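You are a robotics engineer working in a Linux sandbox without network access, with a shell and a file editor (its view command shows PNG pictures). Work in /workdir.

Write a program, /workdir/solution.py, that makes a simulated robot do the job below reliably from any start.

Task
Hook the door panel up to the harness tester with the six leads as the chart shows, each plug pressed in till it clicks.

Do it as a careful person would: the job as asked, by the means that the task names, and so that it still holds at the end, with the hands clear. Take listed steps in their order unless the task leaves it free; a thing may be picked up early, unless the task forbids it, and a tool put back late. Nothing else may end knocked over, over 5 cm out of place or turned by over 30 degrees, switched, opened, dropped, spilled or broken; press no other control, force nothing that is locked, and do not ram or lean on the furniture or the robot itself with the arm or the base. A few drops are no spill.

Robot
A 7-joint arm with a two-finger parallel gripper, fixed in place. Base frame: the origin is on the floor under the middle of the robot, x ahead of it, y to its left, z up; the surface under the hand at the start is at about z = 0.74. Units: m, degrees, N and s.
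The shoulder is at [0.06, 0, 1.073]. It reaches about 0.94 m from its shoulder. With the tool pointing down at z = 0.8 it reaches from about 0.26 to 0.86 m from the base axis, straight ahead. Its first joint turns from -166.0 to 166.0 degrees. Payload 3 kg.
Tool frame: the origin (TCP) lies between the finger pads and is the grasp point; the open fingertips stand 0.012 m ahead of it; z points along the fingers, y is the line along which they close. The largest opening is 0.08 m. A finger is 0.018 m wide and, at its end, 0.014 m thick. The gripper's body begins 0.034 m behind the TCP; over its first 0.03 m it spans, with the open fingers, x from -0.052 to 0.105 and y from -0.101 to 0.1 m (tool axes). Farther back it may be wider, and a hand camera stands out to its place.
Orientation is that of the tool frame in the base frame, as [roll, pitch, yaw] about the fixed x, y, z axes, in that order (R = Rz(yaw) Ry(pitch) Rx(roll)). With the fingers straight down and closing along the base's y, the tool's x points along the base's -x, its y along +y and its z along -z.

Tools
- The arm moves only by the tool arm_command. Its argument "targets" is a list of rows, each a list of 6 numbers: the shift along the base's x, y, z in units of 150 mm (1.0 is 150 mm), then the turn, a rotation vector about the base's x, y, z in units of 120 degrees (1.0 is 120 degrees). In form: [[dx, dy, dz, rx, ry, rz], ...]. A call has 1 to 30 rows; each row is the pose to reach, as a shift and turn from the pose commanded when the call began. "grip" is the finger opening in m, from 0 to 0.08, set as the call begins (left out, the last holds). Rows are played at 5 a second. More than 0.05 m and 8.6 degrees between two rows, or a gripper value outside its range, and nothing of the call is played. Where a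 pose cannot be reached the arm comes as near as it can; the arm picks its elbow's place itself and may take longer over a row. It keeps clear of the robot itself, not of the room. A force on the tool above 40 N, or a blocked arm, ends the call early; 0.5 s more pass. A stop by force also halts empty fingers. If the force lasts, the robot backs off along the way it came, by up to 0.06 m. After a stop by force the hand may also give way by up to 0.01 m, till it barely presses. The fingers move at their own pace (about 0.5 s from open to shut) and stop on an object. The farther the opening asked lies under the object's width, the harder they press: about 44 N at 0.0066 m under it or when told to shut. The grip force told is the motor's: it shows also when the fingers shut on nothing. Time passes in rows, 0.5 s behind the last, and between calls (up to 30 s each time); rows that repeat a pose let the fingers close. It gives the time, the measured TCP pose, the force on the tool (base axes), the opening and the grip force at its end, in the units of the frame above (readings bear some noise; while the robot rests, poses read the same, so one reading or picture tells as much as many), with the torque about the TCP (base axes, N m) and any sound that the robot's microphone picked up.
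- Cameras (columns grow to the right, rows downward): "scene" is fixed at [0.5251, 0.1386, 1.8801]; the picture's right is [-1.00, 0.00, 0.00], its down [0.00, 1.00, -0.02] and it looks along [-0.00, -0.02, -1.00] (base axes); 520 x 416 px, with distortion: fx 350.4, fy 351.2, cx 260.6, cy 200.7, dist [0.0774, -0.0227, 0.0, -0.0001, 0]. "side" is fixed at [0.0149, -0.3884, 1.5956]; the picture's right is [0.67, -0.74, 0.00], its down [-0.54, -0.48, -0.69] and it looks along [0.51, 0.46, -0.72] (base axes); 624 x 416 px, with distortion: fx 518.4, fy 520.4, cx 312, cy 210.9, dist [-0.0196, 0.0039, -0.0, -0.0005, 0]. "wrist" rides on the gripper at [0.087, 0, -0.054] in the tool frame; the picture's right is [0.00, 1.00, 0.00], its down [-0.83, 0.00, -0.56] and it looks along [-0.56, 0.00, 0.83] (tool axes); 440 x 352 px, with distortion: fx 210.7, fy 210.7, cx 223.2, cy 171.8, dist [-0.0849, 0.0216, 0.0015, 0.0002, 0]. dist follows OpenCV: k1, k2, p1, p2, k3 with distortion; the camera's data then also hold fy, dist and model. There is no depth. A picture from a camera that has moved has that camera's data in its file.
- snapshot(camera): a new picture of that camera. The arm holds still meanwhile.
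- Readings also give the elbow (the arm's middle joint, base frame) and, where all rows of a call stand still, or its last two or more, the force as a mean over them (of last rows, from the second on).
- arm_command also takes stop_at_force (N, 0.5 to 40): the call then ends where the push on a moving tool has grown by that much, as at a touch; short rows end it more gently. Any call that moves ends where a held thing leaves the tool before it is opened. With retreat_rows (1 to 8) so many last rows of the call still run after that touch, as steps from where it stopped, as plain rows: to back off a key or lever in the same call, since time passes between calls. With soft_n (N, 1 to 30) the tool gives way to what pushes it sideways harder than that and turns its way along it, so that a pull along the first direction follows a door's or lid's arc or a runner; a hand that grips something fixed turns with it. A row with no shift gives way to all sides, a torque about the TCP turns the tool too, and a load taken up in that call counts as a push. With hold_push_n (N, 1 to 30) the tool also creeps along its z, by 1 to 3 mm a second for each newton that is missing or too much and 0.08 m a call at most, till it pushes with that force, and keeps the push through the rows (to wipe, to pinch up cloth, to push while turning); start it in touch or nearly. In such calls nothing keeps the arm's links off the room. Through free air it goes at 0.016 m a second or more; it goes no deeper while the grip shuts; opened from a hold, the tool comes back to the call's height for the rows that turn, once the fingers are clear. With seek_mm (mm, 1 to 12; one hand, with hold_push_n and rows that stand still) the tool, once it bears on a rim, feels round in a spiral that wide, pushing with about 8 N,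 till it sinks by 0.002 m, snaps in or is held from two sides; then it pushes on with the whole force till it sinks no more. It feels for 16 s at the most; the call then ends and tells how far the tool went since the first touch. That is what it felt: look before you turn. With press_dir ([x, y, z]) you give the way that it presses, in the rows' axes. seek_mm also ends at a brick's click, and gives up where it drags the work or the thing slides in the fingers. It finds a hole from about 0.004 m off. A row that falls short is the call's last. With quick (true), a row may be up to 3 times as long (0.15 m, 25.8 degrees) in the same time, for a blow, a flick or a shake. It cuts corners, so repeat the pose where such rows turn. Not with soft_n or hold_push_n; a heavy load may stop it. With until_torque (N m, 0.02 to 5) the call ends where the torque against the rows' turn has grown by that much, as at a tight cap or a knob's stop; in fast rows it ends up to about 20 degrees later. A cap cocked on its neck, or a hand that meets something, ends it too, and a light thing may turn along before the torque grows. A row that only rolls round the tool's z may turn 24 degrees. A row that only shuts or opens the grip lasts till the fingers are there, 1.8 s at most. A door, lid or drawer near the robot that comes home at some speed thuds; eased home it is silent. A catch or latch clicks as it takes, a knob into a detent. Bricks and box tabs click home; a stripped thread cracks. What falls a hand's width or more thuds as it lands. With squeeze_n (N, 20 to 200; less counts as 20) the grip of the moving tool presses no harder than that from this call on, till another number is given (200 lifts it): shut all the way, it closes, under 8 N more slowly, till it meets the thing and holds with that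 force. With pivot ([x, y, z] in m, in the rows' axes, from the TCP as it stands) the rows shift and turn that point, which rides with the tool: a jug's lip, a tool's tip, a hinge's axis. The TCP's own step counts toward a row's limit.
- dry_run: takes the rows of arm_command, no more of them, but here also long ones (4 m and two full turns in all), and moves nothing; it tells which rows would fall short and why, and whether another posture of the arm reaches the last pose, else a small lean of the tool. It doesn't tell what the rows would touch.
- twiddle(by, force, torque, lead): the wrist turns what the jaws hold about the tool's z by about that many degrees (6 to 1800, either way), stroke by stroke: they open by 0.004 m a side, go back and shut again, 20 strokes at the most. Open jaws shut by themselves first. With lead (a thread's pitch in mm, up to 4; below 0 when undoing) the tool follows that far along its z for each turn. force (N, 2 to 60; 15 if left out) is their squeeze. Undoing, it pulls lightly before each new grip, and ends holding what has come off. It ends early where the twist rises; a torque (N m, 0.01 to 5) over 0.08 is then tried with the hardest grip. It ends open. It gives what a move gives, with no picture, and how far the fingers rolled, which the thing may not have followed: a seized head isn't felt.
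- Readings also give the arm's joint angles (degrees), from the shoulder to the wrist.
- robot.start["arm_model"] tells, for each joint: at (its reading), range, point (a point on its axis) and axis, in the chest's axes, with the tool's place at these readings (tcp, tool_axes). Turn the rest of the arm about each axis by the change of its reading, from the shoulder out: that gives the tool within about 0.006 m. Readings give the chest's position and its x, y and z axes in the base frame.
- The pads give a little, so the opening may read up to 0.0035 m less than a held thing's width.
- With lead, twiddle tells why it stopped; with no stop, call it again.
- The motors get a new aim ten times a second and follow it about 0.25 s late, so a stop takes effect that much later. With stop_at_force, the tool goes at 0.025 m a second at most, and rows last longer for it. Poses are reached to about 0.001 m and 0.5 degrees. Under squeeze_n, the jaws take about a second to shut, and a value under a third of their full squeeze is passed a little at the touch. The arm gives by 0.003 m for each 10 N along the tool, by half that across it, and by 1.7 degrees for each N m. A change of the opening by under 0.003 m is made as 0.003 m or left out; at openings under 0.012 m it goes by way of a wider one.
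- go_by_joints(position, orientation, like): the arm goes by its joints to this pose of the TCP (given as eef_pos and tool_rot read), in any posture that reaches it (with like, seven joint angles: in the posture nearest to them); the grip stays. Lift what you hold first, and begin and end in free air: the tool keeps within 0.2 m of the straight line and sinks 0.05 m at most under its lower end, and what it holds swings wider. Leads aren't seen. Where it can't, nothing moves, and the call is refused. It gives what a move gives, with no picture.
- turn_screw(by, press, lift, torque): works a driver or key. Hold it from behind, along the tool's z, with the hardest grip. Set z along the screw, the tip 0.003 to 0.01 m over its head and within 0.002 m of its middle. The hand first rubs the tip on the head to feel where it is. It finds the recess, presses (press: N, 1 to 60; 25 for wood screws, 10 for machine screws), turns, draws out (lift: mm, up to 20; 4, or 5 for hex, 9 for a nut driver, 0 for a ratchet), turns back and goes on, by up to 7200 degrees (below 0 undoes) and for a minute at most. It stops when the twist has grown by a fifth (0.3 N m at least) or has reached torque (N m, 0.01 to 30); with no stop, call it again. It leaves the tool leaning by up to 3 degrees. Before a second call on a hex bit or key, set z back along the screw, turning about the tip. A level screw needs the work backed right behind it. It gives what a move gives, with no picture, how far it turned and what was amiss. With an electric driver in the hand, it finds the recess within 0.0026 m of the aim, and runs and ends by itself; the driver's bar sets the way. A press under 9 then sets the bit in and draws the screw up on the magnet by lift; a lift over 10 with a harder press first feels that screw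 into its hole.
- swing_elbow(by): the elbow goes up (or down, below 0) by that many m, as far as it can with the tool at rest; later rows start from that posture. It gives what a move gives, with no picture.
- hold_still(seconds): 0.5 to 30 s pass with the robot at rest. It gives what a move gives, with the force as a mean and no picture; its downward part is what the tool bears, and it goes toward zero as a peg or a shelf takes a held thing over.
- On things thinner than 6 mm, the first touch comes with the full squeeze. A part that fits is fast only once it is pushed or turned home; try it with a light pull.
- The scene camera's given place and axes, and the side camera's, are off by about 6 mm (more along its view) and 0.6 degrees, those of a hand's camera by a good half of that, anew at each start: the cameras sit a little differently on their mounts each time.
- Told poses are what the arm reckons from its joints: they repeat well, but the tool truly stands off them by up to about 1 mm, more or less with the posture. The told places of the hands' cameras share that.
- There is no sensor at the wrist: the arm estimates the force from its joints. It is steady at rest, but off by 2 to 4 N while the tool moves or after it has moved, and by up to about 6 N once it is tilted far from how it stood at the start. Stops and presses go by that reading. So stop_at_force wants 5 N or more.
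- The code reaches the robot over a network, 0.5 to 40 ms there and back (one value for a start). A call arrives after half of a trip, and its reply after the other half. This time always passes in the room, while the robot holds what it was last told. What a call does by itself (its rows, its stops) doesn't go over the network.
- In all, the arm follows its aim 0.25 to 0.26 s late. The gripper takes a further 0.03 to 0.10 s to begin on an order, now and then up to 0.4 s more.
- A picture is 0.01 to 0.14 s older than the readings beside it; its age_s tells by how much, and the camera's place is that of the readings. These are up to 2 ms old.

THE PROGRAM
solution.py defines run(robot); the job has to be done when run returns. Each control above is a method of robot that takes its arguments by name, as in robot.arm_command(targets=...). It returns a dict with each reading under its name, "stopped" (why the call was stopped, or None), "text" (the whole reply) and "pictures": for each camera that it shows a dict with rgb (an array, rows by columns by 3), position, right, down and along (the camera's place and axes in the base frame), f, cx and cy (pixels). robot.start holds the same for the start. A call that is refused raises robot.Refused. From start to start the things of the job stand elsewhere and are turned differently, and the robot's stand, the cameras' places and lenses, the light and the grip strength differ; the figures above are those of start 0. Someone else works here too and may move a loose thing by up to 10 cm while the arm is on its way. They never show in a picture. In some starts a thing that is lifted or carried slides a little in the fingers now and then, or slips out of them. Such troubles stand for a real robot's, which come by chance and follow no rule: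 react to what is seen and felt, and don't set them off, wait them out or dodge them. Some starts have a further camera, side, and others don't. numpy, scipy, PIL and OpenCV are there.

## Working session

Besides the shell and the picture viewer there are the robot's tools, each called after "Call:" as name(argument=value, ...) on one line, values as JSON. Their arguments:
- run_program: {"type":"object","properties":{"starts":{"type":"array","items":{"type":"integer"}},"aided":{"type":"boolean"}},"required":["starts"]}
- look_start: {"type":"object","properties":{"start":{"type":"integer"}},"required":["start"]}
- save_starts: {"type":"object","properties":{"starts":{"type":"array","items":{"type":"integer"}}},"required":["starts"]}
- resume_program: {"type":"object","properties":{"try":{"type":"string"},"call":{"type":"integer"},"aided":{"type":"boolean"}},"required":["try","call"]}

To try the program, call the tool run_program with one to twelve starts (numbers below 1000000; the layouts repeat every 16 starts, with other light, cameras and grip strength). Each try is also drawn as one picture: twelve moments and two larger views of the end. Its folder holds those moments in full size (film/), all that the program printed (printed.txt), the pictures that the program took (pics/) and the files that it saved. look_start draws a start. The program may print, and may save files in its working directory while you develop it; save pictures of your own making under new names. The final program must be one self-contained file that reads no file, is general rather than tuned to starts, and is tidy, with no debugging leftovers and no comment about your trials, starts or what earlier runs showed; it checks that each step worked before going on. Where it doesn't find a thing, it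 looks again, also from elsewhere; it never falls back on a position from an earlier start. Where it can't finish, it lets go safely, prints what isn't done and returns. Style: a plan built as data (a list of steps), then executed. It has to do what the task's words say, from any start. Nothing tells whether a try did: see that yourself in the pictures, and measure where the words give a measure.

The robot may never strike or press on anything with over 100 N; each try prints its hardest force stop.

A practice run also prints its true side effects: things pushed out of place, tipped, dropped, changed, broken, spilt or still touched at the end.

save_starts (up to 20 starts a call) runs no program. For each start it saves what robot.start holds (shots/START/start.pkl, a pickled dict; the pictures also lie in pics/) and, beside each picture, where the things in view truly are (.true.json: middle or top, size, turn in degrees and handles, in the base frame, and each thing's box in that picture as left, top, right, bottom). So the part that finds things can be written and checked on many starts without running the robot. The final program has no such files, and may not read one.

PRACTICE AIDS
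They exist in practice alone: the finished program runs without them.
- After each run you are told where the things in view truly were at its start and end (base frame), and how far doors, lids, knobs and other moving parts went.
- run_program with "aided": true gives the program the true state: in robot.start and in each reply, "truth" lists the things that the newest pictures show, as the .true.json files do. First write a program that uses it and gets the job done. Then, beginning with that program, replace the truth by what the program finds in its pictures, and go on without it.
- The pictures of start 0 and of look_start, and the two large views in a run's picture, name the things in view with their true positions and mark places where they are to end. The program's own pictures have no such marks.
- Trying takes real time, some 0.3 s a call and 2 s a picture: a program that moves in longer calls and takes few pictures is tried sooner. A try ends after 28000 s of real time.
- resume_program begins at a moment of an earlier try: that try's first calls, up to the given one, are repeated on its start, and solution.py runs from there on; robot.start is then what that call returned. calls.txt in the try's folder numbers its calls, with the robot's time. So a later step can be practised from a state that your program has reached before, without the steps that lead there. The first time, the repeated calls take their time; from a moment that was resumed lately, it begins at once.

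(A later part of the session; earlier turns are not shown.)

```bash
cd /workdir && cat src/c_boxes.py src/d_*.py
```

```text
def find_boxes(picture):
    """Both boxes roughly, from one picture that shows all twelve sockets."""
    for score, tester, light in socket_rows(picture, "tester")[:2]:
        for other, panel, dim in socket_rows(picture, "panel")[:3]:
            x, y, _ = apply(inverse(tester.pose), panel.place[:3])
            if min(score, other) > 0.6 and light > dim and abs(x) < 0.1 and -0.2 < y < -0.05:
                return tester, panel
    return None


def ring_sightings(picture, box):
    """The pixels of the box's sockets that this picture shows clearly, by socket."""
    step, found = 0.0005, {}
    offsets = np.arange(-54, 55) * step
    for index, socket in enumerate(box.sockets):
        place = frame(socket, box.pose[:3, :3])
        patch = picture.sample(picture.grey, plane_points(place, offsets, offsets), np.nan)
        sight = socket - picture.pose[:3, 3]
        if np.isnan(patch[18:-18, 18:-18]).any() or angle_between(sight, -Z) > 55:
            continue
        pattern = ring_pattern(step, 0.7 * np.linalg.norm(sight) / picture.focal[0], 0.017)
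        match = cv2.matchTemplate(np.nan_to_num(patch), pattern, cv2.TM_CCOEFF_NORMED)
        _, best, _, (column, row) = cv2.minMaxLoc(match[1:-1, 1:-1])
        if best > 0.65:
            peak = [centre + 1 - (len(match) - 1) / 2 + (c - a) / (2 * (2 * b - a - c) + 1e-9)
                    for centre, (a, b, c) in ((column, match[row + 1, column:column + 3]),
                                              (row, match[row:row + 3, column + 1]))]
            found[index] = picture.project(apply(place, np.r_[peak, 0] * step))
    return found


def socket_offset(picture, box, index):
    """How far a socket lies from where it is thought to be, by the rings in one picture."""
    rings = ring_sightings(picture, box)
    if not rings:
        return np.zeros(3)
    offsets = picture.on_level(list(rings.values()), box.place[2]) - box.sockets[list(rings)]
    weights = (np.linalg.norm(offsets, axis=1) < 0.003) / (1 + np.abs(np.array(list(rings)) - index)) ** 2
    return weights @ offsets / (weights.sum() + 0.02)


def adjust(pictures, boxes):
    """Fit the boxes and the hand camera's mounting to all pictures; returns the mounting."""
    spread = np.array([0.004] * 3 + [0.008] * 3)
    values = np.r_[np.zeros(6), boxes[0].place, boxes[1].place]
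    for _ in range(3):
        seen = [(picture, which, ring_sightings(picture, box))
                for picture in pictures for which, box in enumerate(boxes)]
        seen = [entry for entry in seen if entry[2]]

        def misfit(v):
            sockets = [Box("", *v[6:10]).sockets, Box("", *v[10:]).sockets]
            errors = [picture.project(sockets[which][list(rings)], picture.told @ nudge(v[:6]))
                      - list(rings.values()) for picture, which, rings in seen]
            return np.r_[np.concatenate(errors).ravel() / 0.5, v[:6] / spread]

        if sum(len(rings) for _, _, rings in seen) < 30:
            raise Trouble("too few sockets showed in the pictures")
        fit = least_squares(misfit, values, loss="soft_l1", x_scale="jac")
        values = fit.x
        boxes[0].place, boxes[1].place = values[6:10], values[10:]
        for picture in pictures:
            picture.pose = picture.told @ nudge(values[:6])
    if np.median(np.abs(fit.fun)) > 2.0:
        raise Trouble("the pictures disagree on where the sockets are")
    return nudge(values[:6])


def top_print(picture, box, yaw=0.0, margin=0):
    """The print on a box's top, at 2 mm a pixel and evened out for light; NaN where it is not in view."""
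    near, far = DEPTH[box.name]
    xs, ys = (low + 0.002 * np.arange(-margin, round((high - low) / 0.002) + margin)
              for low, high in ((0.006 - BOX_END, BOX_END - 0.004), (max(near, -0.05) + 0.006, far - 0.004)))
    grey = picture.sample(picture.grey, plane_points(box.pose @ frame(rotation=turn(Z, yaw)), xs, ys), np.nan)
    seen = np.isfinite(grey).astype(np.float32)
    light = np.log(np.nan_to_num(grey) + 10) * seen
    fine, coarse = (cv2.GaussianBlur(light, (0, 0), blur) / (cv2.GaussianBlur(seen, (0, 0), blur) + 1e-6)
                    for blur in (0.8, 4))
    return np.where(seen, np.clip(fine - coarse, -0.3, 0.3), np.float32(np.nan))


def follow(picture, box):
    """Find a box again by its print if the picture shows that it has been shifted."""
    def best_match(yaw, margin):
        match = cv2.matchTemplate(np.nan_to_num(top_print(picture, box, yaw, margin)), box.face, cv2.TM_CCORR_NORMED)
        _, score, _, place = cv2.minMaxLoc(match)
        return score, yaw, (np.array(place) - margin) * 0.002

    if np.isnan(top_print(picture, box)).mean() > 0.5 or angle_between(box.place[:3] - picture.pose[:3, 3], -Z) > 55:
        return
    stayed = best_match(0, 0)[0]
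    if stayed < 0.55:
        score, yaw, shift = max((best_match(yaw, 60) for yaw in range(-30, 31)), key=lambda match: match[0])
        if score > max(0.45, stayed + 0.12):
            box.place[3] += yaw
            box.place[:2] += box.pose[:2, :2] @ shift
            print(f"the {box.name} has been shifted by {np.linalg.norm(shift):.3f} m")


# ---------------------------------------------------------------- the chart

CHART_SIZE = (0.43, 0.305)
CHART_ROWS = 0.222 - 0.033 * np.arange(6)       # up the sheet from its foot
CHART_BAR = (-0.120, 0.073)                     # across the sheet from its middle
CHART_WORDS = (0.079, 0.208)
HUES = {"red": 0, "orange": 22, "yellow": 48, "green": 128, "blue": 220}


def find_chart(picture, tester):
    """The chart's frame: amid its foot, x to the right, y up the sheet."""
    step = 0.003
    xs, ys = np.arange(-0.21, 0.21, step), np.arange(0.015, 0.3, step)
    bars = (np.abs(ys[:, None] - CHART_ROWS).min(1) < 0.011)[:, None]
    pattern = 0.8 * (bars & (xs > CHART_BAR[0]) & (xs < CHART_BAR[1])) + 0.7 * (ys > 0.266)[:, None]
    pattern = cv2.GaussianBlur(pattern.astype(np.float32), (0, 0), 0.8)
    vivid = np.ptp(picture.rgb, axis=2) / (picture.rgb.max(2) + 30)

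    def pose(x, y, yaw, lean):
        return tester.pose @ frame((x, y, -HEIGHT["tester"]), turn(Z, yaw) @ turn(X, 90 - lean))

    def match(place, across):
        sheet = picture.sample(vivid, plane_points(pose(*place), across, ys))
        return cv2.matchTemplate(sheet, pattern, cv2.TM_CCOEFF_NORMED)[0]

    wide, guesses = np.arange(-0.45, 0.45, step), []
    for y, yaw in itertools.product(np.arange(0.1, 0.32, 0.008), range(-24, 25, 4)):
        scores = match((0, y, yaw, 30), wide)
        slide = wide[scores.argmax()] - xs[0]
        guesses.append((scores.max(), *(turn(Z, yaw)[:2, 0] * slide + [0, y]), yaw, 30))
    start = np.array(max(guesses)[1:])
    simplex = start + np.vstack([np.zeros(4), np.diag([0.004, 0.004, 2, 2])])
    fit = minimize(lambda place: -match(place, xs)[0], start, method="Nelder-Mead",
                   options={"initial_simplex": simplex, "xatol": 0.01, "fatol": 1e-4})
    if -fit.fun < 0.55:
        raise Trouble("the chart does not show")
    return pose(*fit.x)


def word_shape(picture, pose, xs, ys):
    """The print within a patch, cut to its outline and scaled to a standard size."""
    patch = picture.sample(picture.grey, plane_points(pose, xs, ys))
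    ink = np.clip(1 - patch / np.percentile(patch, 90), 0, 1)
    dark = ink > 0.45 * np.percentile(ink, 97)
    middle, busy = len(ys) // 2, np.r_[False, dark.mean(1) > 0.12, False]
    top = middle - np.argmin(busy[middle + 1::-1]) + 1
    bottom = middle + np.argmin(busy[middle + 1:])
    columns = np.flatnonzero(dark[top:bottom].mean(0) > 0.1) if bottom - top > 3 else []
    if len(columns) < 4:
        raise Trouble("a word could not be made out")
    shape = cv2.resize(ink[top:bottom, columns[0]:columns[-1] + 1], (96, 16),
                       interpolation=cv2.INTER_AREA)
    shape = cv2.GaussianBlur(shape, (0, 0), 1.0)
    return unit((shape - shape.mean()).ravel())


def pair_up(likeness, what):
    """The best one-to-one pairing, if every swap of two pairs is clearly worse."""
    _, pairs = linear_sum_assignment(-likeness)
    table = likeness[:, pairs]
    loss = np.add.outer(np.diag(table), np.diag(table)) - table - table.T + np.eye(len(pairs))
    if loss.min() < 0.15:
        raise Trouble(f"the chart's {what} are not clear")
    return pairs


def read_chart(sheet, chart, labels, panel):
    """The chart's rows as (lead colour, tester socket, panel socket), sockets from the left."""
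    bars = [sheet.sample(sheet.rgb, plane_points(chart, CHART_BAR[0] + np.arange(0.008, 0.03, 0.002),
                                                 y + np.arange(-0.005, 0.005, 0.002)))
            for y in CHART_ROWS]
    hue, vivid, _ = cv2.cvtColor(np.median(bars, axis=(1, 2))[None] / 255, cv2.COLOR_RGB2HSV)[0].T
    likeness = [vivid * (1 - np.minimum(np.abs(wrap(hue - h)), 60) / 60) for h in HUES.values()]
    colours = pair_up(np.array(likeness + [1 - vivid]).T, "colours")
    words = [word_shape(sheet, chart, np.arange(*CHART_WORDS, 0.0007),
                        y + np.arange(-0.0161, 0.0162, 0.0007)) for y in CHART_ROWS]
    names = [word_shape(labels, panel.pose, x + np.arange(-0.025, 0.0251, 0.0003),
                        np.arange(-0.041, -0.0269, 0.0003)) for x in SOCKET_X]
    sockets = pair_up(np.array(words) @ np.array(names).T, "words")
    return [([*HUES, "white"][colour], row, int(socket))
            for row, (colour, socket) in enumerate(zip(colours, sockets))]
```

```bash
cd /workdir && cat src/e_plugs.py src/e_z_hold.py
```

```text
# ---------------------------------------------------------------- finding plugs

# A plug's frame: amid its body, z toward the nose, y across the wide side.
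THICK, WIDE, LONG = 0.015, 0.018, 0.028
TIP = 0.0245                        # from the body's middle to the end of the nose
NOSE = 0.011
SLEEVE = (0.0038, 0.0022, -0.022)   # its radius at the body and at its end, and where it ends
CHROMA = {"red": (0.75, 0.135, 0.115), "orange": (0.635, 0.285, 0.08), "yellow": (0.52, 0.42, 0.06),
          "green": (0.16, 0.59, 0.25), "blue": (0.11, 0.27, 0.62)}
DULL = np.array([0.37, 0.33, 0.30], np.float32)
FACES = np.array([[0, 1, 3, 2], [4, 6, 7, 5], [0, 4, 5, 1], [2, 3, 7, 6], [0, 2, 6, 4], [1, 5, 7, 3]])
EDGES = np.array([(a, b) for a, b in itertools.combinations(range(8), 2) if a ^ b in (1, 2, 4)])
ROUND_FACE = np.array([[sum(((a, b) == pair) - ((b, a) == pair) for pair in zip(face, face[1:] + face))
                        for a, b in EDGES.tolist()] for face in FACES.tolist()], float)


def block(low, high):
    """The eight corners of an upright block."""
    return np.array(list(itertools.product(*zip(low, high))), float)


def taper(z0, half0, z1, half1):
    corners = block((-1, -1, z0), (1, 1, z1))
    corners[0::2, :2] *= half0
    corners[1::2, :2] *= half1
    return corners


PLUG_PARTS = np.array([taper(-0.0135, (0.0073, 0.0088), 0.0135, (0.0073, 0.0088)),     # body
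                       taper(0.0135, (0.0035, 0.005), TIP, (0.0035, 0.005)),           # nose
                       taper(-0.022, 0.0024, -0.0135, 0.0034),                         # sleeve
                       taper(-0.032, 0.0018, -0.023, 0.0018)])                         # cable


class View:
    """A hand-camera picture sorted into the leads' colours and black."""

    def __init__(self, picture, balance):
        self.picture = picture
        rgb = cv2.GaussianBlur(picture.rgb, (0, 0), 0.6) * balance
        light = rgb.sum(2, keepdims=True)
        tint = (rgb + 30 * DULL) / (light + 30) - DULL
        tones = np.array(list(CHROMA.values()), np.float32) - DULL
        lengths = np.linalg.norm(tones, axis=1)
        along = tint @ (tones / lengths[:, None]).T
        amount = np.clip((along / lengths - 0.5) * 4 + 0.5, 0, 1) * (along == along.max(2, keepdims=True))
        self.colour = dict(zip(CHROMA, np.moveaxis(amount, 2, 0)))
        brown = (np.abs(tint - (0.03, 0.0, -0.03)).max(2) < 0.025) & (light[..., 0] > 90)
        table = np.median(light[brown]) if brown.mean() > 0.05 else np.median(light) * 0.6
        neutral = np.clip((0.055 - np.abs(tint + DULL - 1 / 3).max(2)) / 0.02, 0, 1)
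        self.colour["white"] = np.clip((rgb[..., 2] / table - 0.38) / 0.14, 0, 1) * neutral
        self.dark = np.clip((0.52 - light[..., 0] / table) / 0.2, 0, 1) * (1 - amount.max(2))
        self.bare = (np.abs(tint - (0.03, 0.0, -0.03)).max(2) < 0.04) & (self.dark < 0.2)
        self.open = np.ones(light.shape[:2], np.float32)
        self.telling = {name: self.open.copy() for name in self.colour}

    def blank(self, corners, masks):
        """Clear the masks where a convex thing with these corners shows."""
        share = np.linspace(0, 1, 9)[:, None, None]
        points = (corners[EDGES[:, 0]] * share + corners[EDGES[:, 1]] * (1 - share)).reshape(-1, 3)
        points = points[apply(inverse(self.picture.pose), points)[:, 2] > 0.01]
        if len(points) > 2:
            outline = cv2.convexHull(np.rint(self.picture.project(points)).astype(np.int32))
            for mask in masks:
                cv2.fillConvexPoly(mask, outline, 0.0)

    def own(self, colour):
        return self.colour[colour] * self.telling[colour] * self.open

    def clutter(self):
        return np.max([self.own(colour) for colour in self.colour], 0)

    def evidence(self, colour):
        """For each part of a plug, what every pixel says for it, summed along the rows."""
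        own, dark, telling = self.own(colour), self.dark, self.telling[colour]
        other = np.clip(1 - own - dark, 0, 1)
        black = dark - other - 0.2 * own
        votes = [own - other * telling - 0.2 * dark, black, black, own - 0.3 * other * telling]
        return [np.cumsum(np.pad(v * self.open, 1), 1, dtype=np.float32) for v in votes]

    def filled(self, colour, points, size):
        """How far a patch of this size round each point has the colour, from 0 to 1."""
        distance = np.linalg.norm(points - self.picture.pose[:3, 3], axis=-1).mean()
        width = int(size * self.picture.focal[0] / distance) // 2 * 2 + 1
        return self.picture.sample(cv2.blur(self.own(colour), (width, width)), points)


class PlugFit:
    """Scores plug poses by how well their outlines enclose the right pixels."""

    def __init__(self, views, colour):
        self.views = [(view.picture, view.evidence(colour)) for view in views]

    def scores(self, positions, rotations):
        """About 1 for a plug that is there, by pose and view."""
        corners = np.einsum("nij,pcj->npci", rotations, PLUG_PARTS) + positions[:, None, None]
        share = ((np.arange(5) + 0.5) / 5)[:, None].astype(np.float32)
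        scores = []
        for picture, sums in self.views:
            pixels = picture.project(corners).astype(np.float32)
            a = pixels[:, :, FACES[:, 2]] - pixels[:, :, FACES[:, 0]]
            b = pixels[:, :, FACES[:, 3]] - pixels[:, :, FACES[:, 1]]
            outline = (a[..., 0] * b[..., 1] > a[..., 1] * b[..., 0]) @ ROUND_FACE
            first, span = pixels[:, :, EDGES[:, 0]], pixels[:, :, EDGES[:, 1]] - pixels[:, :, EDGES[:, 0]]
            spots = (first[..., None, :] + span[..., None, :] * share).reshape(len(pixels), 4, -1, 2)
            read = np.stack([cv2.remap(sums[part], spots[:, part, :, 0] + 0.5, spots[:, part, :, 1] + 1,
                                       cv2.INTER_LINEAR, borderMode=cv2.BORDER_REPLICATE)
                             for part in range(4)], 1).reshape(len(pixels), 4, 12, -1).mean(-1)
            depth = apply(inverse(picture.pose), positions.mean(0))[2]
            scores.append((read * outline * span[..., 1]).sum((1, 2))
                          / (0.027 * picture.focal[0] / depth) ** 2)
        return np.array(scores).T

    def climb(self, poses_of, start, spread, cost=None, rounds=10, count=120):
        """The best (score, pose) near start, where poses_of maps values to poses."""
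        def merit(values):
            poses = poses_of(values)
            return self.scores(*poses).mean(1) - (cost(*poses) if cost else 0)

        best = climb(merit, start, spread, rounds, count, count // 8)[None]
        return merit(best)[0], frame(*(part[0] for part in poses_of(best)))

    def lying(self, centre, floor):
        """The best (score, pose) of a plug that lies flat near this centre."""
        fits = []
        for roll, half in ((0, THICK / 2), (90, WIDE / 2)):
            def poses_of(v):
                spin = Rotation.from_rotvec(np.outer(v[:, 2], Z), degrees=True).as_matrix()
                return (np.c_[v[:, :2], np.full(len(v), floor + half)],
                        spin @ turn(Y, 90) @ turn(Z, roll))
            trials = np.array([(*centre[:2], yaw) for yaw in range(0, 360, 10)])
            yaw = trials[self.scores(*poses_of(trials)).mean(1).argmax(), 2]
            fits += [self.climb(poses_of, (*centre[:2], yaw + flip), (0.002, 0.002, 8), rounds=7, count=64)
                     for flip in (0, 180)]
        return max(fits, key=lambda fit: fit[0])

    def free(self, centre):
        """The best (score, pose) of a plug near this centre, however it is turned."""
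        trials = Rotation.random(600, random_state=0).as_matrix()
        order = np.argsort(-self.scores(np.tile(centre, (600, 1)), trials).mean(1))
        seeds = []
        for rotation in trials[order]:
            if len(seeds) < 3 and all(rotation[:, 2] @ seed[:, 2] < 0.6 for seed in seeds):
                seeds.append(rotation)

        def under_table(positions, rotations):
            lowest = (rotations[:, 2] @ PLUG_PARTS[:2].reshape(-1, 3).T).min(1) + positions[:, 2]
            return 40 * np.maximum(TABLE_Z - 0.001 - lowest, 0)

        fits = [self.climb(lambda v: (v[:, :3], seed @ Rotation.from_rotvec(v[:, 3:], degrees=True).as_matrix()),
                           (*centre, 0, 0, 0), (0.002,) * 3 + (12, 12, 25), under_table)
                for seed in seeds + [seeds[0] @ turn(Y, 180)]]
        return max(fits, key=lambda fit: fit[0])

    def best(self, centre):
        """A flat pose where it explains the pictures nearly as well as any, else the free one."""
        free = self.free(centre)
        if free[1][2, 3] < TABLE_Z + 0.018:
            flat = self.lying(free[1][:3, 3], TABLE_Z)
            if flat[0] > free[0] - 0.05:
                return flat
        return free

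    def score(self, pose):
        return self.scores(pose[None, :3, 3], pose[None, :3, :3]).mean()

    def near(self, pose):
        """The best (score, pose) by a small level shift and turn."""
        def poses_of(v):
            spin = Rotation.from_rotvec(np.outer(v[:, 2], Z), degrees=True).as_matrix()
            return pose[:3, 3] + np.c_[v[:, :2], np.zeros(len(v))], spin @ pose[:3, :3]

        return self.climb(poses_of, (0, 0, 0), (0.002, 0.002, 4), rounds=7, count=80)


def find_plugs(views, colour, around, reach):
    """The plugs of this colour that all the views show near a point, as (score, pose)."""
    offsets = np.arange(-reach, reach, 0.003)
    layers = np.array([plane_points(frame((*around[:2], TABLE_Z + z)), offsets, offsets)
                       for z in np.r_[np.arange(0.008, 0.05, 0.005), np.arange(0.055, 0.14, 0.008)]])
    filled = np.array([np.min([view.filled(colour, layer, 0.013) for view in views], 0)
                       for layer in layers])
    points, fit, plugs = layers[filled > 0.6], PlugFit(views, colour), []
    merit = filled[filled > 0.6] - 3 * (points[:, 2] - TABLE_Z)
    while len(points) and len(plugs) < 4:
        seed = points[merit.argmax()]
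        plugs.append(fit.best(points[np.linalg.norm(points - seed, axis=1) < 0.012].mean(0)))
        apart = [np.linalg.norm(np.cross(points - centre, unit(centre - view.picture.pose[:3, 3])), axis=1)
                 for view in views for centre in (seed, plugs[-1][1][:3, 3])]
        keep = np.min(apart, 0) > 0.017
        points, merit = points[keep], merit[keep]
    return sorted((plug for plug in plugs if plug[0] > 0.45), key=lambda plug: -plug[0])


def cable_runs(views, colour, around, reach):
    """Places where all the views show a single cable of this colour, as (point, heading)."""
    offsets = np.arange(-reach, reach, 0.002)
    masks = [cv2.dilate(view.own(colour), np.ones((3, 3))) for view in views]
    layers = (plane_points(frame((*around[:2], TABLE_Z + z)), offsets, offsets) for z in np.arange(0.002, 0.16, 0.004))
    points = np.vstack([layer[np.min([view.picture.sample(mask, layer) for view, mask in zip(views, masks)], 0) > 0.5]
                        for layer in layers])
    runs = []
    for index in np.unique(np.floor(points / 0.012), axis=0, return_index=True)[1]:
        near = points[np.linalg.norm((points - points[index]) * (1, 1, 0.5), axis=1) < 0.012]
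        if len(near) > 15:
            (across, along), axes = np.linalg.eigh(np.cov(near[:, :2].T))
            if across < 0.003 ** 2 and along > 3 * across:
                runs.append((near.mean(0), heading(axes[:, 1])))
    return runs


# ---------------------------------------------------------------- the plug in the fingers

CHAMFER = 0.0016                    # of the body's edges


class Hold:
    """How a plug sits between the fingers: its middle, its angle toward the camera, the side held."""

    def __init__(self, middle, angle, wide):
        self.middle, self.angle, self.wide = np.array(middle, float), angle, wide

    @property
    def pose(self):
        return frame(self.middle, turn(Y, self.angle) @ turn(Z, 0 if self.wide else 90))

    @property
    def tip(self):
        return apply(self.pose, Z * TIP)

    @property
    def width(self):
        return WIDE if self.wide else THICK


def steps(image):
    """How much an image rises downward and rightward, as a share of its level there."""
    image = cv2.GaussianBlur(np.maximum(image, 0), (0, 0), 0.7)
    level = cv2.dilate(image, np.ones((7, 7))) + 6
    return [cv2.Sobel(image, -1, dx, 1 - dx, ksize=3) / level / 4 for dx in (0, 1)]


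def fit_hold(picture, tool, colour, balance, guess):
    """The hold whose edges best match the picture, as (match, Hold); a good match is over 0.25."""
    rgb = picture.rgb * np.float32(balance)
    tone = np.float32(CHROMA[colour]) - 1 / 3 if colour in CHROMA else np.full(3, 1 / 3, np.float32)
    (down, right), (lighter, _) = steps(rgb @ (tone / np.abs(tone).sum())), steps(rgb.mean(2))
    front, side, nose = (THICK / 2, WIDE / 2, 0.0035) if guess.wide else (WIDE / 2, THICK / 2, 0.005)
    body = np.array([(x * (front - CHAMFER * cut), z * (LONG / 2 - CHAMFER * (1 - cut)))
                     for x in (1, -1) for z in (1, -1) for cut in (0, 1)])
    middle, flanks = (-0.0008, 0.0008), (0.0018 - side, side - 0.0018)

    def matches(values):
        spin = Rotation.from_rotvec(np.outer(values[:, 3], Y), degrees=True).as_matrix()

        def pixels(section, ys):
            points = np.array([(x, y, z) for y in ys for x, z in section])
            spots = picture.project(apply(tool, points @ spin.transpose(0, 2, 1) + values[:, None, :3]))
            return spots.reshape(len(values), len(ys), len(section), 2).astype(np.float32)

        def edge(section, ys, choose):
            spots = pixels(section, ys)
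            return np.take_along_axis(spots, choose(spots[..., 1:], 2)[:, :, None], 2)[:, :, 0]

        def read(image, spots):
            return cv2.remap(image, spots[..., 0], spots[..., 1], cv2.INTER_CUBIC).mean(1)

        def unless_hidden(match, upper, lower):
            return 0.15 + (match - 0.15) * np.clip((lower - upper)[:, 0, 1] / 3, 0, 1)

        tip = edge([(nose, TIP), (-nose, TIP)], (-0.002, 0, 0.002), np.argmin)
        brow = edge([*body[:2], (nose, LONG / 2)], middle, np.argmin)
        collar = edge([*body[2:4], (SLEEVE[0], -LONG / 2)], middle, np.argmax)
        cuff = edge([SLEEVE[1:]], middle, np.argmax)
        sides = pixels([(front - 0.001, z) for z in np.linspace(-0.01, 0.01, 5)], (-side, side))
        return np.array([unless_hidden(-read(lighter, tip), tip[:, 1:], brow[:, :1]), read(down, brow),
                         read(down, edge(body, flanks, np.argmin)), -read(down, edge(body, flanks, np.argmax)),
                         -read(down, collar), unless_hidden(read(down, cuff), collar, cuff),
                         read(right, sides[:, 0]), -read(right, sides[:, 1])])

    expected = np.r_[guess.middle, guess.angle]

    def merit(values):
        surprise = (((values - expected) / (0.003, 0.0005, 0.003, 8)) ** 2).sum(1)
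        return matches(values).sum(0) - 0.12 * np.log1p(surprise / 3)

    fits = np.array([climb(merit, expected, (0.0025, 0.0004, 0.0025, 7), 8, 1200, 40)]
                    + [climb(merit, (0, 0, 0.012, angle), (0.005, 0.0004, 0.005, 15), 9, 1200, 30)
                       for angle in (-60, -20, 15, 50, 85)])
    best = fits[merit(fits).argmax()]
    return matches(best[None]).mean(), Hold(best[:3], best[3], guess.wide)
```

```bash
cd /workdir && cat src/f_bench.py src/g_job.py
```

```text
# ---------------------------------------------------------------- room for the hand

def skin(low, high, step):
    """Points on the surface of a block."""
    axes = [np.linspace(a, b, int(abs(b - a) / step) + 2) for a, b in zip(low, high)]
    points = np.array(list(itertools.product(*axes)))
    return points[(np.isclose(points, low) | np.isclose(points, high)).any(1)]


HAND_BODY = np.vstack([skin((-0.023, -0.101, -0.046), (0.023, 0.101, -0.034), 0.012),     # palm
                       skin((-0.033, -0.103, -0.100), (0.033, 0.103, -0.046), 0.018),
                       skin((-0.054, -0.025, -0.100), (-0.033, 0.025, -0.044), 0.012),    # its back
                       skin((0.060, -0.030, -0.100), (0.106, 0.030, -0.056), 0.012),      # camera
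                       skin((-0.05, -0.05, -0.28), (0.05, 0.05, -0.10), 0.03)])           # wrist
FINGER = np.vstack([skin((-0.009, 0, -0.009), (0.009, 0.014, 0.012), 0.007),
                    skin((-0.0105, 0.002, -0.034), (0.0105, 0.025, -0.016), 0.012)])
CABLE = 0.345                       # from plug to plug
TAIL_REACH = 0.245                  # how far from its socket a lead's other plug can lie
TABLE = (-0.55, -0.2), (0.55, 0.4)  # the part of the table that is worked on, about the panel's sockets


def finger_points(opening):
    return np.vstack([FINGER + Y * opening / 2, (FINGER + Y * opening / 2) * (1, -1, 1)])


class Bench:
    """What stands on the table, and which sockets hold a plug."""

    def __init__(self, tester, panel, chart):
        self.tester, self.panel, self.chart = tester, panel, chart
        self.seated = {}                                        # (box, socket) -> colour
        yaw = panel.place[3] + wrap(tester.place[3] - panel.place[3]) / 2
        self.top = frame((*panel.place[:2], TABLE_Z), turn(Z, yaw))
        self.spots = plane_points(self.top, *(np.arange(low, high, 0.004) for low, high in zip(*TABLE)))
        self.litter = {}                                        # colour -> the spots its lead covers

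    @property
    def boxes(self):
        return self.tester, self.panel

    @staticmethod
    def bounds(box):
        near, far = DEPTH[box.name]
        return np.array((-BOX_END, near, -HEIGHT[box.name])), np.array((BOX_END, far, 0))

    def sockets_of(self, colour):
        return [(box, index) for (box, index), other in self.seated.items() if other == colour]

    def anchor(self, colour):
        """Where the lead leaves its plugged end, if it has one."""
        return next((box.sockets[index] + Z * 0.035 for box, index in self.sockets_of(colour)), None)

    def outward(self, point):
        """The direction from the boxes to the end of the table that this point is nearer to."""
        return self.top[:3, 0] * np.copysign(1, apply(inverse(self.top), point)[0])

    def floor(self, point):
        """The height of what lies under a point."""
        for box in self.boxes:
            (low, high), local = self.bounds(box), apply(inverse(box.pose), point)
            if np.all((low < local)[:2] & (local < high)[:2]):
                return box.place[2]
        return TABLE_Z

    def solids(self):
        """Everything rigid, and whatever may stand beyond the table's ends, as (frame, low corner, high corner)."""
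        width, height = CHART_SIZE
        foot = frame(self.chart[:3, 3], turn(Z, heading(self.chart[:3, 0])))
        solids = [(box.pose, *self.bounds(box)) for box in self.boxes]
        solids += [(self.panel.pose, (-0.17, -0.103, 0), (0.16, -0.058, 0.021)),
                   (self.chart, (-width / 2 - 0.005, 0, -0.03), (width / 2 + 0.005, height + 0.005, 0.008)),
                   (foot, (-width / 2 - 0.005, 0, 0), (width / 2 + 0.005, 0.18, 0.006)),
                   (self.top, (TABLE[1][0], -1, -1), (1, 1, 1)), (self.top, (-1, -1, -1), (TABLE[0][0], 1, 1))]
        return solids + [(box.pose, (SOCKET_X[i] - 0.009, -0.008, 0), (SOCKET_X[i] + 0.009, 0.008, 0.034))
                         for box, i in self.seated]

    def clearance(self, points):
        """How far the points stay from the things on the table."""
        gaps = []
        for pose, low, high in self.solids():
            local = apply(inverse(pose), points)
            gaps.append(np.maximum(low - local, local - high).max(-1).min())
        return min(gaps)

    def room(self, pose, opening):
        """How far the hand stays from those things and, but for its fingers, from a lying plug."""
        body, fingers = apply(pose, HAND_BODY), apply(pose, finger_points(opening))
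        return min(self.clearance(np.vstack([body, fingers])), body[:, 2].min() - TABLE_Z - 0.012)

    def is_free(self, pose, margin):
        """Whether the open hand is clear of all things and does not reach down between the plugged leads."""
        x, y, z = apply(inverse(self.top) @ pose, finger_points(0.08)).T
        among_cables = self.seated and np.any((np.abs(x) < BOX_END + 0.02) & (np.abs(y - 0.05) < 0.15) & (z < 0.2))
        return not among_cables and self.room(pose, 0.08) > margin

    def note_litter(self, views):
        """Update where the leads lie on the table."""
        spots = self.spots + Z * 0.005
        seen = np.min([view.picture.sample(view.open, spots) for view in views], 0) > 0.9
        for colour in views[0].colour:
            covered = np.min([view.picture.sample(cv2.dilate(view.own(colour), np.ones((3, 3))), spots)
                              for view in views], 0)
            self.litter[colour] = np.where(seen, covered, self.litter.get(colour, 0))

    def clear_place(self, places, ignored):
        """The best of some (cost, place on the table) by how near other leads lie, as (cost, place)."""
        litter = sum(spots for colour, spots in self.litter.items() if colour not in ignored) + 0 * self.spots[..., 0]
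        return min(((cost + 0.02 * np.sum(litter * np.exp(-np.sum((self.spots - place) ** 2, -1) / 0.035 ** 2))
                     + 20 * max(np.linalg.norm(place[:2]) - 0.74, 0.42 - np.linalg.norm(place[:2]), 0)
                     + 20 * max(0.08 - self.clearance(place[None] + Z * 0.003), 0), place)
                    for cost, place in places), key=lambda option: option[0])

    def tail_place(self, box, index, ignored, shunned=None):
        """Where the loose end of a lead that is in this socket can rest, as (cost, place)."""
        socket, places = np.r_[box.sockets[index][:2], TABLE_Z], []
        for angle, short in itertools.product(range(-36, 37, 4), (0, 0.025, 0.05)):
            place = socket + turn(Z, angle) @ self.outward(socket) * (TAIL_REACH - short)
            y = apply(inverse(self.top), place)[1]
            if y > -0.09 and (shunned is None or np.linalg.norm(place - shunned) > 0.04):
                places.append((abs(angle) / 90 + max(y - 0.08, 0) * 10 + short * 5, place))
        return self.clear_place(places, ignored)

    def mask(self, view):
        """Tell a view where fixed things, or things off the table, may show in a lead's colour."""
        rows, columns = view.open.shape
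        pixels = np.stack(np.meshgrid(np.arange(1.5, columns, 4), np.arange(1.5, rows, 4)), -1)
        local = apply(inverse(self.top), view.picture.on_level(pixels, TABLE_Z))[:, :2]
        on_table = np.all((local > TABLE[0]) & (local < TABLE[1]), 1).reshape(pixels.shape[:2])
        for telling in view.telling.values():
            telling *= cv2.resize(on_table.astype(np.float32), (columns, rows))
        width, height = CHART_SIZE
        view.blank(apply(self.chart, block((-width / 2 - 0.005, -0.003, -0.02), (width / 2 + 0.005, height + 0.01, 0))),
                   view.telling.values())
        view.blank(apply(self.tester.pose, block((-0.17, 0.048, 0), (0.02, 0.086, 0))), [view.telling["blue"]])
        view.blank(apply(self.panel.pose, block((0.06, -0.10, 0), (0.105, -0.06, 0.018))),
                   [view.telling["orange"], view.telling["yellow"]])
        for box in self.boxes:
            low, high = self.bounds(box)
            view.blank(apply(box.pose, block(low - 0.002, high + 0.002)), [view.telling["white"]])


# ---------------------------------------------------------------- the job

CRUISE_Z = TABLE_Z + 0.26           # the tool passes over the plugged leads at this height
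HANG_Z = TABLE_Z + CABLE + 0.05     # a lead hangs clear of the table from this height
UPRIGHT = 12.0                      # a plug is stood up to this angle from the fingers' line
LIGHT_GRIP, FIRM_GRIP = 20, 200
PUSH = 28


def cheapest(options, extra):
    """The best of some (cost, thing), where extra(thing) is a further cost that is slow to find."""
    best = (np.inf, None)
    for cost, thing in sorted(options, key=lambda option: option[0]):
        if cost >= best[0]:
            break
        best = min(best, (cost + extra(thing), thing), key=lambda option: option[0])
    return best[1]


class Job:
    def __init__(self, robot):
        self.robot, self.arm = robot, Arm(robot)
        self.bench = self.balance = self.wiring = self.hold = None
        self.last_seen = {}                                     # colour -> where a loose plug lay
        self.views = []                                         # the newest pair of views
        self.tried = []                                         # the grasps tried for this socket

    # ------------------------------------------------------------ moving and looking

    def move(self, *goals, **options):
        """A move through free air."""
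        why = self.arm.go(*goals, **options)
        if why:
            raise Trouble(f"the arm stopped: {why}")
        if np.linalg.norm(self.arm.position - goals[-1][:3, 3]) > 0.006:
            raise Trouble("the arm fell short")

    def creep(self, goal):
        """A slow move that ends at a touch."""
        self.arm.go(goal, stop_at_force=10)
        if np.linalg.norm(self.arm.position - goal[:3, 3]) > 0.004:
            raise Trouble("something was in the way")

    def travel(self, goal, **options):
        """Up, across and down to the goal with an empty hand."""
        start = self.arm.pose
        floor = max(start[2, 3], goal[2, 3])
        for z in (floor, max(floor, CRUISE_Z), max(floor, CRUISE_Z + 0.1)):
            above = [self.arm.at_height(pose, z) for pose in (start, goal)]
            if not self.bench or all(self.bench.room(pose, 0.08) > 0.015 and not self.bench.among_cables(pose)
                                     for pose in self.arm.line(*above)):
                break
        self.move(*above, goal, goal, **options)

    def view(self):
        view = View(self.arm.snap(), self.balance)
        self.bench.mask(view)
        pose, half = self.arm.pose, self.arm.state["opening"] / 2
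        view.blank(apply(pose, block((-0.03, -0.1, -0.05), (0.027, 0.1, -0.033))), [view.open])
        for side in (-1, 1):
            finger = taper(-0.034, (0.012, 0.014), 0.013, (0.010, 0.008)) + Y * (half + 0.0075)
            finger[0::2, 1] += 0.006
            view.blank(apply(pose, finger * (1, side, 1)), [view.open])
        return view

    def look_at(self, target, distance, turned=0):
        """Two views of a place on the table, from points well apart."""
        options = []
        for facing, tilt, further in itertools.product((0, -40, 40, 80, -80), (15, 0, -15), (0, 0.04, 0.08)):
            centre = self.arm.viewpoint(target, distance + further, heading(target) + facing, tilt)
            pair = [shifted(centre, centre[:3, 1] * side * 0.3 * distance) for side in (-1, 1)]
            options.append((abs(facing - turned) / 80 + (15 - tilt) / 40 + further * 12, pair))

        def extra(pair):
            free = all(self.bench.room(pose, 0.08) > 0.02 and not self.bench.among_cables(pose) for pose in pair)
            return sum(map(self.arm.strain, pair)) if free else np.inf

        pair = cheapest(options, extra)
        if pair is None:
            raise Trouble("there is no place to look from")
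        self.views = []
        for pose in sorted(pair, key=lambda pose: np.linalg.norm(pose[:3, 3] - self.arm.position)):
            self.travel(pose, grip=0.08)
            self.views.append(self.view())
        self.bench.note_litter(self.views)

    # ------------------------------------------------------------ getting to know the bench

    def rough_boxes(self):
        """Find both boxes: where the fixed cameras show a row of sockets, else all round."""
        places = [(box.place[:3], box.away) for name, data in self.robot.start["pictures"].items()
                  for score, box, _ in socket_rows(Picture(data), "tester")[:2] if score > 0.7]
        places = places[:2] + [(apply(frame(Z * TABLE_Z, turn(Z, a)), X * 0.58), a) for a in (0, 40, -40, 75, -75)]
        for place, away in places:
            self.travel(self.arm.viewpoint(place, 0.36, away, 15), grip=0.08)
            picture = self.arm.snap()
            boxes = find_boxes(picture)
            if boxes:
                return picture, boxes
        raise Trouble("the tester and the panel were not found")

    def survey(self):
        """Measure the boxes, the hand camera's mounting and the chart's place; read the chart."""
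        overview, (tester, panel) = self.rough_boxes()
        gap, pictures = (tester.place[:3] + panel.place[:3]) / 2, [overview]
        for along, facing, tilt in ((0, 165, 12), (-0.03, 80, 0), (0, 0, 0), (0.03, -65, 22)):
            self.travel(self.arm.viewpoint(gap + tester.pose[:3, 0] * along, 0.21, tester.away + facing, tilt))
            pictures.append(self.arm.snap())
        self.travel(self.arm.viewpoint(apply(panel.pose, Y * -0.03), 0.2, panel.away, 20))
        labels = self.arm.snap()
        self.arm.correction = adjust(pictures + [labels], (tester, panel))
        paper = labels.sample(labels.rgb, plane_points(panel.pose, np.arange(-0.16, 0.16, 0.001),
                                                       np.arange(-0.04, -0.027, 0.001))).reshape(-1, 3)
        white = paper[paper.sum(1) > np.percentile(paper.sum(1), 70)].mean(0)
        self.balance = white.mean() / white
        for along in (0, -0.1, 0.1):
            self.travel(self.arm.viewpoint(apply(tester.pose, (along, 0.23, 0.1)), 0.34, tester.away, -25))
            try:
                sheet = self.arm.snap()
                chart = find_chart(sheet, tester)
                self.wiring = read_chart(sheet, chart, labels, panel)
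                self.bench = Bench(tester, panel, chart)
                return
            except Trouble as trouble:
                print(f"{trouble}; looking from elsewhere")
        raise Trouble("the chart could not be read")

    def sockets_of(self, colour):
        return [(box, index) for (box, index), other in self.bench.seated.items() if other == colour]

    def loose_plugs(self, colour, around, reach):
        """The unplugged plugs of this colour in the newest views."""
        seated = [box.sockets[index] + Z * LONG / 2 for box, index in self.sockets_of(colour)]
        plugs = [pose for _, pose in find_plugs(self.views, colour, around, reach)
< truncated lines 278-324 >
... -34, 34), (0, -14, 14)):
            hold = Hold((0.002 * np.sign(angle), 0, 0.004) + turn(Y, angle)[:, 2] * 0.003, angle, wide)
            pose = (plug @ frame(rotation=turn(Z, flip + roll)) @ inverse(hold.pose)
                    @ frame(rotation=turn(Z, skew)))
            lean = angle_between(pose[:3, 2], -Z)
            if lean > 42:
                continue
            opening = hold.width + 0.009 + 0.0002 * abs(roll) + 0.0004 * abs(skew)
            fingers = apply(pose, finger_points(opening))
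            rise = max(TABLE_Z + 0.003 - fingers[:, 2].min(), 0)
            pose = shifted(pose, Z * rise)
            hold.middle = apply(inverse(pose), plug[:3, 3]) * (1, 0, 1)
            low = fingers[fingers[:, 2] + rise < TABLE_Z + 0.017][None] + Z * rise
            crowd = np.min([picture.sample(mask, low) for picture, mask in clutter], 0).sum() if low.size else 0
            again = sum(np.exp(-np.linalg.norm((pose - other)[:3, 3]) / 0.02 - np.linalg.norm((pose - other)[:3, :3]))
                        for other in self.tried)
            cost = (max(abs(angle) - 15, 0) / 50 + (abs(roll) / 20) ** 2 + abs(skew) / 14 + lean / 150
                    + 0.3 * (angle < 0) + crowd / 8 + rise * 60 + 1.5 * again + narrow_cost * (not wide))
            yield cost, (pose, hold, opening, plug)

    def best_grasp(self, plugs, box, index):
        def extra(grasp):
            pose, _, opening, _ = grasp
            hover = shifted(pose, pose[:3, 2] * -0.05)
            room = min(self.bench.room(pose, opening), self.bench.room(hover, opening))
            if room < 0.004:
                return np.inf
            return max(0.01 - room, 0) * 50 + max(self.arm.strain(pose), self.arm.strain(hover))

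        narrow = self.insertion(Hold((-0.005, 0, 0.012), UPRIGHT, False), box, index, box.place[:3])
        grasp = cheapest([option for plug in plugs for option in self.grasps(plug, 4.0 * (narrow is None))], extra)
        if grasp is None:
            raise Trouble("the hand has no room to take the plug")
        return grasp

    def close_on(self, hold):
        self.arm.play([self.arm.pose], grip=0.0, squeeze_n=LIGHT_GRIP)
        width = self.arm.state["opening"]
        if not THICK - 0.002 < width < WIDE + 0.0012:
            raise Trouble(f"the fingers closed to {width:.4f} m, which is no plug")
        self.hold = Hold(hold.middle, hold.angle, width > (THICK + WIDE) / 2 - 0.0003)

    def pick(self, colour, box, index):
        pose, hold, opening, plug = self.best_grasp(self.locate(colour), box, index)
        self.tried.append(pose)
        self.travel(shifted(pose, pose[:3, 2] * -0.05), grip=opening)
        score, seen = PlugFit([self.view()], colour).near(plug)
        if score < 0.3 or np.linalg.norm((seen - plug)[:3, 3]) > 0.007:
            raise Trouble("the plug is no longer where it lay")
        pose = seen @ inverse(plug) @ pose
        self.move(shifted(pose, pose[:3, 2] * -0.025))
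        self.creep(pose)
        self.close_on(hold)
        self.move(shifted(self.arm.pose, Z * 0.06), step=0.02)
        self.measure(colour)

    def measure(self, colour):
        """See how the plug sits in the fingers; returns the picture."""
        if not THICK - 0.002 < self.arm.state["opening"] < WIDE + 0.0012:
            raise Trouble("the plug has slipped out")
        picture, old = self.arm.snap(), self.hold
        match, self.hold = fit_hold(picture, self.arm.pose, colour, self.balance, old, (0.0025, 7))
        wide_match, slid = fit_hold(picture, self.arm.pose, colour, self.balance, old, (0.005, 30))
        if wide_match > match + 0.05:
            self.hold = slid
        return picture

    # ------------------------------------------------------------ standing a plug up

    def walls(self):
        """Top edges to lever a plug's nose against, as (point, outward direction)."""
        for box, y in ((self.bench.tester, 0.06), (self.bench.tester, 0.03), (self.bench.tester, 0.0),
                       (self.bench.panel, -0.035)):
            for side in (-1, 1):
                yield apply(box.pose, (side * BOX_END, y, 0)), box.pose[:3, 0] * side

    def levering(self, edge, outward, lean, skew):
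        """Tool poses that swing the held plug into line by leaning its nose on a wall, and the new hold."""
        hold, sign = self.hold, np.sign(self.hold.angle)
        axis = hold.pose[:3, 2]
        lever = (hold.tip - Z * 0.003) @ axis + 0.005
        pivot = hold.tip - axis * lever
        outward = turn(Z, skew) @ outward
        half, across = (0.0035, 0.005) if hold.wide else (0.005, 0.0035)
        edge = edge + outward * across * abs(np.tan(np.radians(skew)))
        lean = min(lean, abs(hold.angle) - UPRIGHT)
        slants = np.linspace(abs(hold.angle) - lean, UPRIGHT, int((abs(hold.angle) - lean - UPRIGHT) / 4) + 2)
        stages = [(slant, lean) for slant in slants] + [(UPRIGHT, a) for a in np.linspace(lean, 0, int(lean / 4) + 2)]
        poses = []
        for (slant, tilt), depth in zip(stages, np.linspace(0.011, 0.007, len(stages))):
            sin, cos = np.sin(np.radians(slant)), np.cos(np.radians(slant))
            place = edge + outward * (lever * sin + half * cos) + Z * (lever * cos - depth)
            poses.append(hand(place, heading(outward * sign), -sign * tilt) @ frame(-pivot))
        after = Hold(pivot + turn(Y, sign * UPRIGHT)[:, 2] * (lever - TIP), sign * UPRIGHT, hold.wide)
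        return [shifted(poses[0], outward * 0.006)] + poses, after, outward

    def stand_up(self, colour):
        """Turn the held plug until it points along the fingers."""
        anchor, options = self.anchor(colour), []
        for (edge, outward), lean, skew in itertools.product(self.walls(), (24, 16, 8, 0), (0, -25, 25)):
            if anchor is None or np.linalg.norm(edge - anchor) < CABLE - 0.085:
                cost = np.linalg.norm(edge - self.arm.position) * 5 + (24 - lean) / 40 + abs(skew) / 50
                options.append((cost, self.levering(edge, outward, lean, skew)))

        def extra(option):
            poses = option[0]
            if min(self.bench.room(pose, self.hold.width) for pose in poses[::3] + poses[-1:]) < 0.003:
                return np.inf
            return max(self.arm.strain(poses[0]), self.arm.strain(poses[-1]))

        best = cheapest(options, extra)
        if best is None:
            raise Trouble("there is no wall to stand the plug up against")
        poses, after, outward = best
        self.carry(colour, shifted(poses[0], Z * 0.03 + outward * 0.008), TABLE_Z + 0.15)
        self.creep(poses[0])
        self.move(*poses[1:], squeeze_n=LIGHT_GRIP)
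        self.hold = after
        self.move(shifted(self.arm.pose, outward * 0.004), shifted(self.arm.pose, outward * 0.015 + Z * 0.04), step=0.02)
        self.measure(colour)

    # ------------------------------------------------------------ carrying a lead

    def anchor(self, colour):
        """Where the lead leaves its plugged end, if it has one."""
        return next((box.sockets[index] + Z * 0.035 for box, index in self.sockets_of(colour)), None)

    def carry(self, colour, goal, z):
        """Take the held plug over to a goal at about this height, as far as its lead allows."""
        start, anchor = self.arm.pose, self.anchor(colour)
        for z in (max(z, goal[2, 3]), max(CRUISE_Z, goal[2, 3])):
            across = [self.arm.at_height(start, z)]
            across += self.arm.line(across[0], self.arm.at_height(goal, z), 0.025)
            if min(self.bench.room(pose, WIDE) for pose in across) > 0.01:
                break
        if anchor is not None:
            for pose in across:
                apart = np.linalg.norm((pose[:3, 3] - anchor)[:2])
                top = anchor[2] + np.sqrt(max((CABLE - 0.09) ** 2 - apart ** 2, 0))
                pose[2, 3] = min(z, max(top, min(start[2, 3], goal[2, 3])))
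        self.move(*across, goal, step=0.03)

    def lay_tail(self, place, goal):
        """Lift a free lead clear, lay its hanging end at a place, and come down to the goal."""
        start = self.arm.pose
        over = frame(place, goal[:3, :3])
        z = HANG_Z + 0.17 * (np.linalg.norm((start - over)[:2, 3]) > 0.25)
        self.move(self.arm.at_height(start, HANG_Z), self.arm.at_height(start, z), self.arm.at_height(over, z), step=0.03)
        way = goal[:3, 3] - place
        level = unit(way * (1, 1, 0))
        arc = [shifted(over, radius * (level * np.cos(a) + Z * np.sin(a)))
               for a, radius in zip(np.linspace(np.pi / 2, np.arctan2(way[2], way @ level), 12),
                                    np.linspace(CABLE - 0.06, np.linalg.norm(way), 12))]
        self.move(*(self.arm.at_height(pose, pose[2, 3]) for pose in arc), goal, step=0.025)

    def put_down(self, colour):
        """Lay the held lead on a clear part of the table."""
        sockets = self.sockets_of(colour)
        if sockets:
            place = self.bench.tail_place(sockets[0][1], [colour])[1]
        else:
            places = [apply(self.bench.top, (x, y, 0)) for x in (-0.28, 0.28) for y in np.arange(-0.03, 0.13, 0.03)]
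            place = self.bench.clear_place([(np.linalg.norm(p - self.arm.position), p) for p in places], [colour])[1]
        goal = hand(place + Z * 0.07, self.bench.panel.away)
        if sockets:
            self.carry(colour, goal, CRUISE_Z)
        else:
            self.lay_tail(place + unit(place - self.bench.top[:3, 3]) * 0.1, goal)
        self.last_seen[colour] = place
        self.arm.go(shifted(goal, Z * -0.03), stop_at_force=6)

    def let_go(self):
        """Open the fingers and draw the hand up and away."""
        self.arm.ease()
        self.arm.play([self.arm.pose], grip=min(max(self.arm.state["opening"], THICK) + 0.012, 0.08))
        self.hold, pose = None, self.arm.pose
        if pose[2, 3] < CRUISE_Z:
            clear = shifted(pose, pose[:3, 2] * -0.04)
            self.arm.play(self.arm.line(pose, clear, 0.012)
                          + self.arm.line(clear, self.arm.at_height(clear, max(clear[2, 3], CRUISE_Z)), 0.03))

    # ------------------------------------------------------------ plugging in

    def insertion(self, hold, box, index, toward):
        """The tool pose with the plug's tip at the socket's mouth, or None where there is no room."""
        options = []
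        for facing in box.away + np.array((0, 180) if hold.wide else (90, -90)):
            pose = hand(box.sockets[index], facing, -hold.angle) @ frame(-hold.tip)
            if self.bench.room(shifted(pose, -Z * 0.006), hold.width) > 0:
                tail = turn(Z, facing)[:, 0] * np.sign(hold.angle)
                swing = abs(self.arm.parts(pose)[1] - self.arm.parts(self.arm.pose)[1])
                options.append((swing / 200 - 0.3 * tail @ unit(toward - pose[:3, 3]), pose))
        return cheapest(options, self.arm.strain)

    def rock(self, pivot):
        """Press on while tipping the plug to and fro, until it clicks."""
        for degrees in (0, 3, 3, -3, -3, -3, -3, 3, 3):
            if self.arm.clicked:
                return
            pose = self.arm.pose
            self.arm.play([pose @ frame(pivot) @ frame(rotation=turn(Y, degrees * share)) @ frame(-pivot)
                           for share in np.linspace(0.2, 1, 5)], hold_push_n=PUSH, press_dir=[0, 0, -1])

    def press_home(self, colour, box, index, toward):
        """From above the socket: aim, feel for the hole and press until the plug clicks."""
        self.arm.play([self.arm.pose] * 2, grip=0.0, squeeze_n=FIRM_GRIP)
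        for _ in range(3):
            picture = self.measure(colour)
            pose = self.insertion(self.hold, box, index, toward)
            if pose is None or abs(self.hold.angle) > UPRIGHT + 18:
                raise Trouble("the plug has turned in the fingers")
            pose = shifted(pose, socket_offset(picture, box, index))
            self.move(shifted(pose, Z * 0.035), shifted(pose, Z * 0.02), step=0.015)
            self.arm.clicked = False
            self.arm.go(shifted(pose, Z * 0.002), stop_at_force=10)
            self.arm.play([self.arm.pose] * 5, hold_push_n=PUSH, seek_mm=4, press_dir=[0, 0, -1])
            if pose[2, 3] - self.arm.position[2] > 0.003:
                self.rock(apply(self.hold.pose, Z * (TIP - 0.005)))
            if self.arm.clicked:
                self.bench.seated[box, index] = colour
                return
            self.arm.ease()
            self.move(shifted(self.arm.pose, Z * 0.015), shifted(pose, Z * 0.045), step=0.01)
        raise Trouble("the plug did not click")

    def plug_in(self, colour, box, index):
        self.arm.raise_elbow()
        self.pick(colour, box, index)
        toward = self.anchor(colour)
        if toward is None:
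            toward = self.bench.tail_place(index, [colour])[1]
        for _ in range(3):
            if abs(self.hold.angle) > UPRIGHT + 10:
                self.stand_up(colour)
        pose = self.insertion(self.hold, box, index, toward)
        if pose is None or abs(self.hold.angle) > UPRIGHT + 18:
            raise Trouble("held like this, the plug cannot go into its socket")
        if self.sockets_of(colour):
            self.carry(colour, shifted(pose, Z * 0.045), CRUISE_Z - 0.02)
        else:
            self.last_seen[colour] = toward
            self.lay_tail(toward + unit(toward - box.sockets[index]) * (0.02, 0.02, 0), shifted(pose, Z * 0.045))
        self.press_home(colour, box, index, toward)
        self.bench.litter.pop(colour, None)
        self.let_go()

    def recover(self, colour):
        """Get the hand empty and clear after a step that failed."""
        try:
            self.arm.ease()
            if self.hold and self.arm.state["opening"] > 0.002:
                self.put_down(colour)
        except Trouble as trouble:
            print(f"  while putting the lead down: {trouble}")
        self.let_go()

    def connect(self, colour, box, index):
        """Plug one end of a lead into a socket, trying afresh when a step fails."""
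        self.tried = []
        for _ in range(6):
            try:
                return self.plug_in(colour, box, index)
            except Trouble as trouble:
                print(f"{colour} lead to {box.name} socket {index + 1}: {trouble}")
                self.recover(colour)
        raise Trouble("all tries failed")

    def lead_order(self):
        """Inner panel sockets before outer ones, and first where the loose end has most room."""
        halves = [sorted((row for row in self.wiring if SOCKET_X[row[2]] * side > 0),
                         key=lambda row: abs(SOCKET_X[row[2]])) for side in (-1, 1)]

        def crowding(order):
            return sum(self.bench.tail_place(row[2], [done[0] for done in order[:count + 1]])[0]
                       for count, row in enumerate(order))

        return min((halves[0] + halves[1], halves[1] + halves[0]), key=crowding)
```

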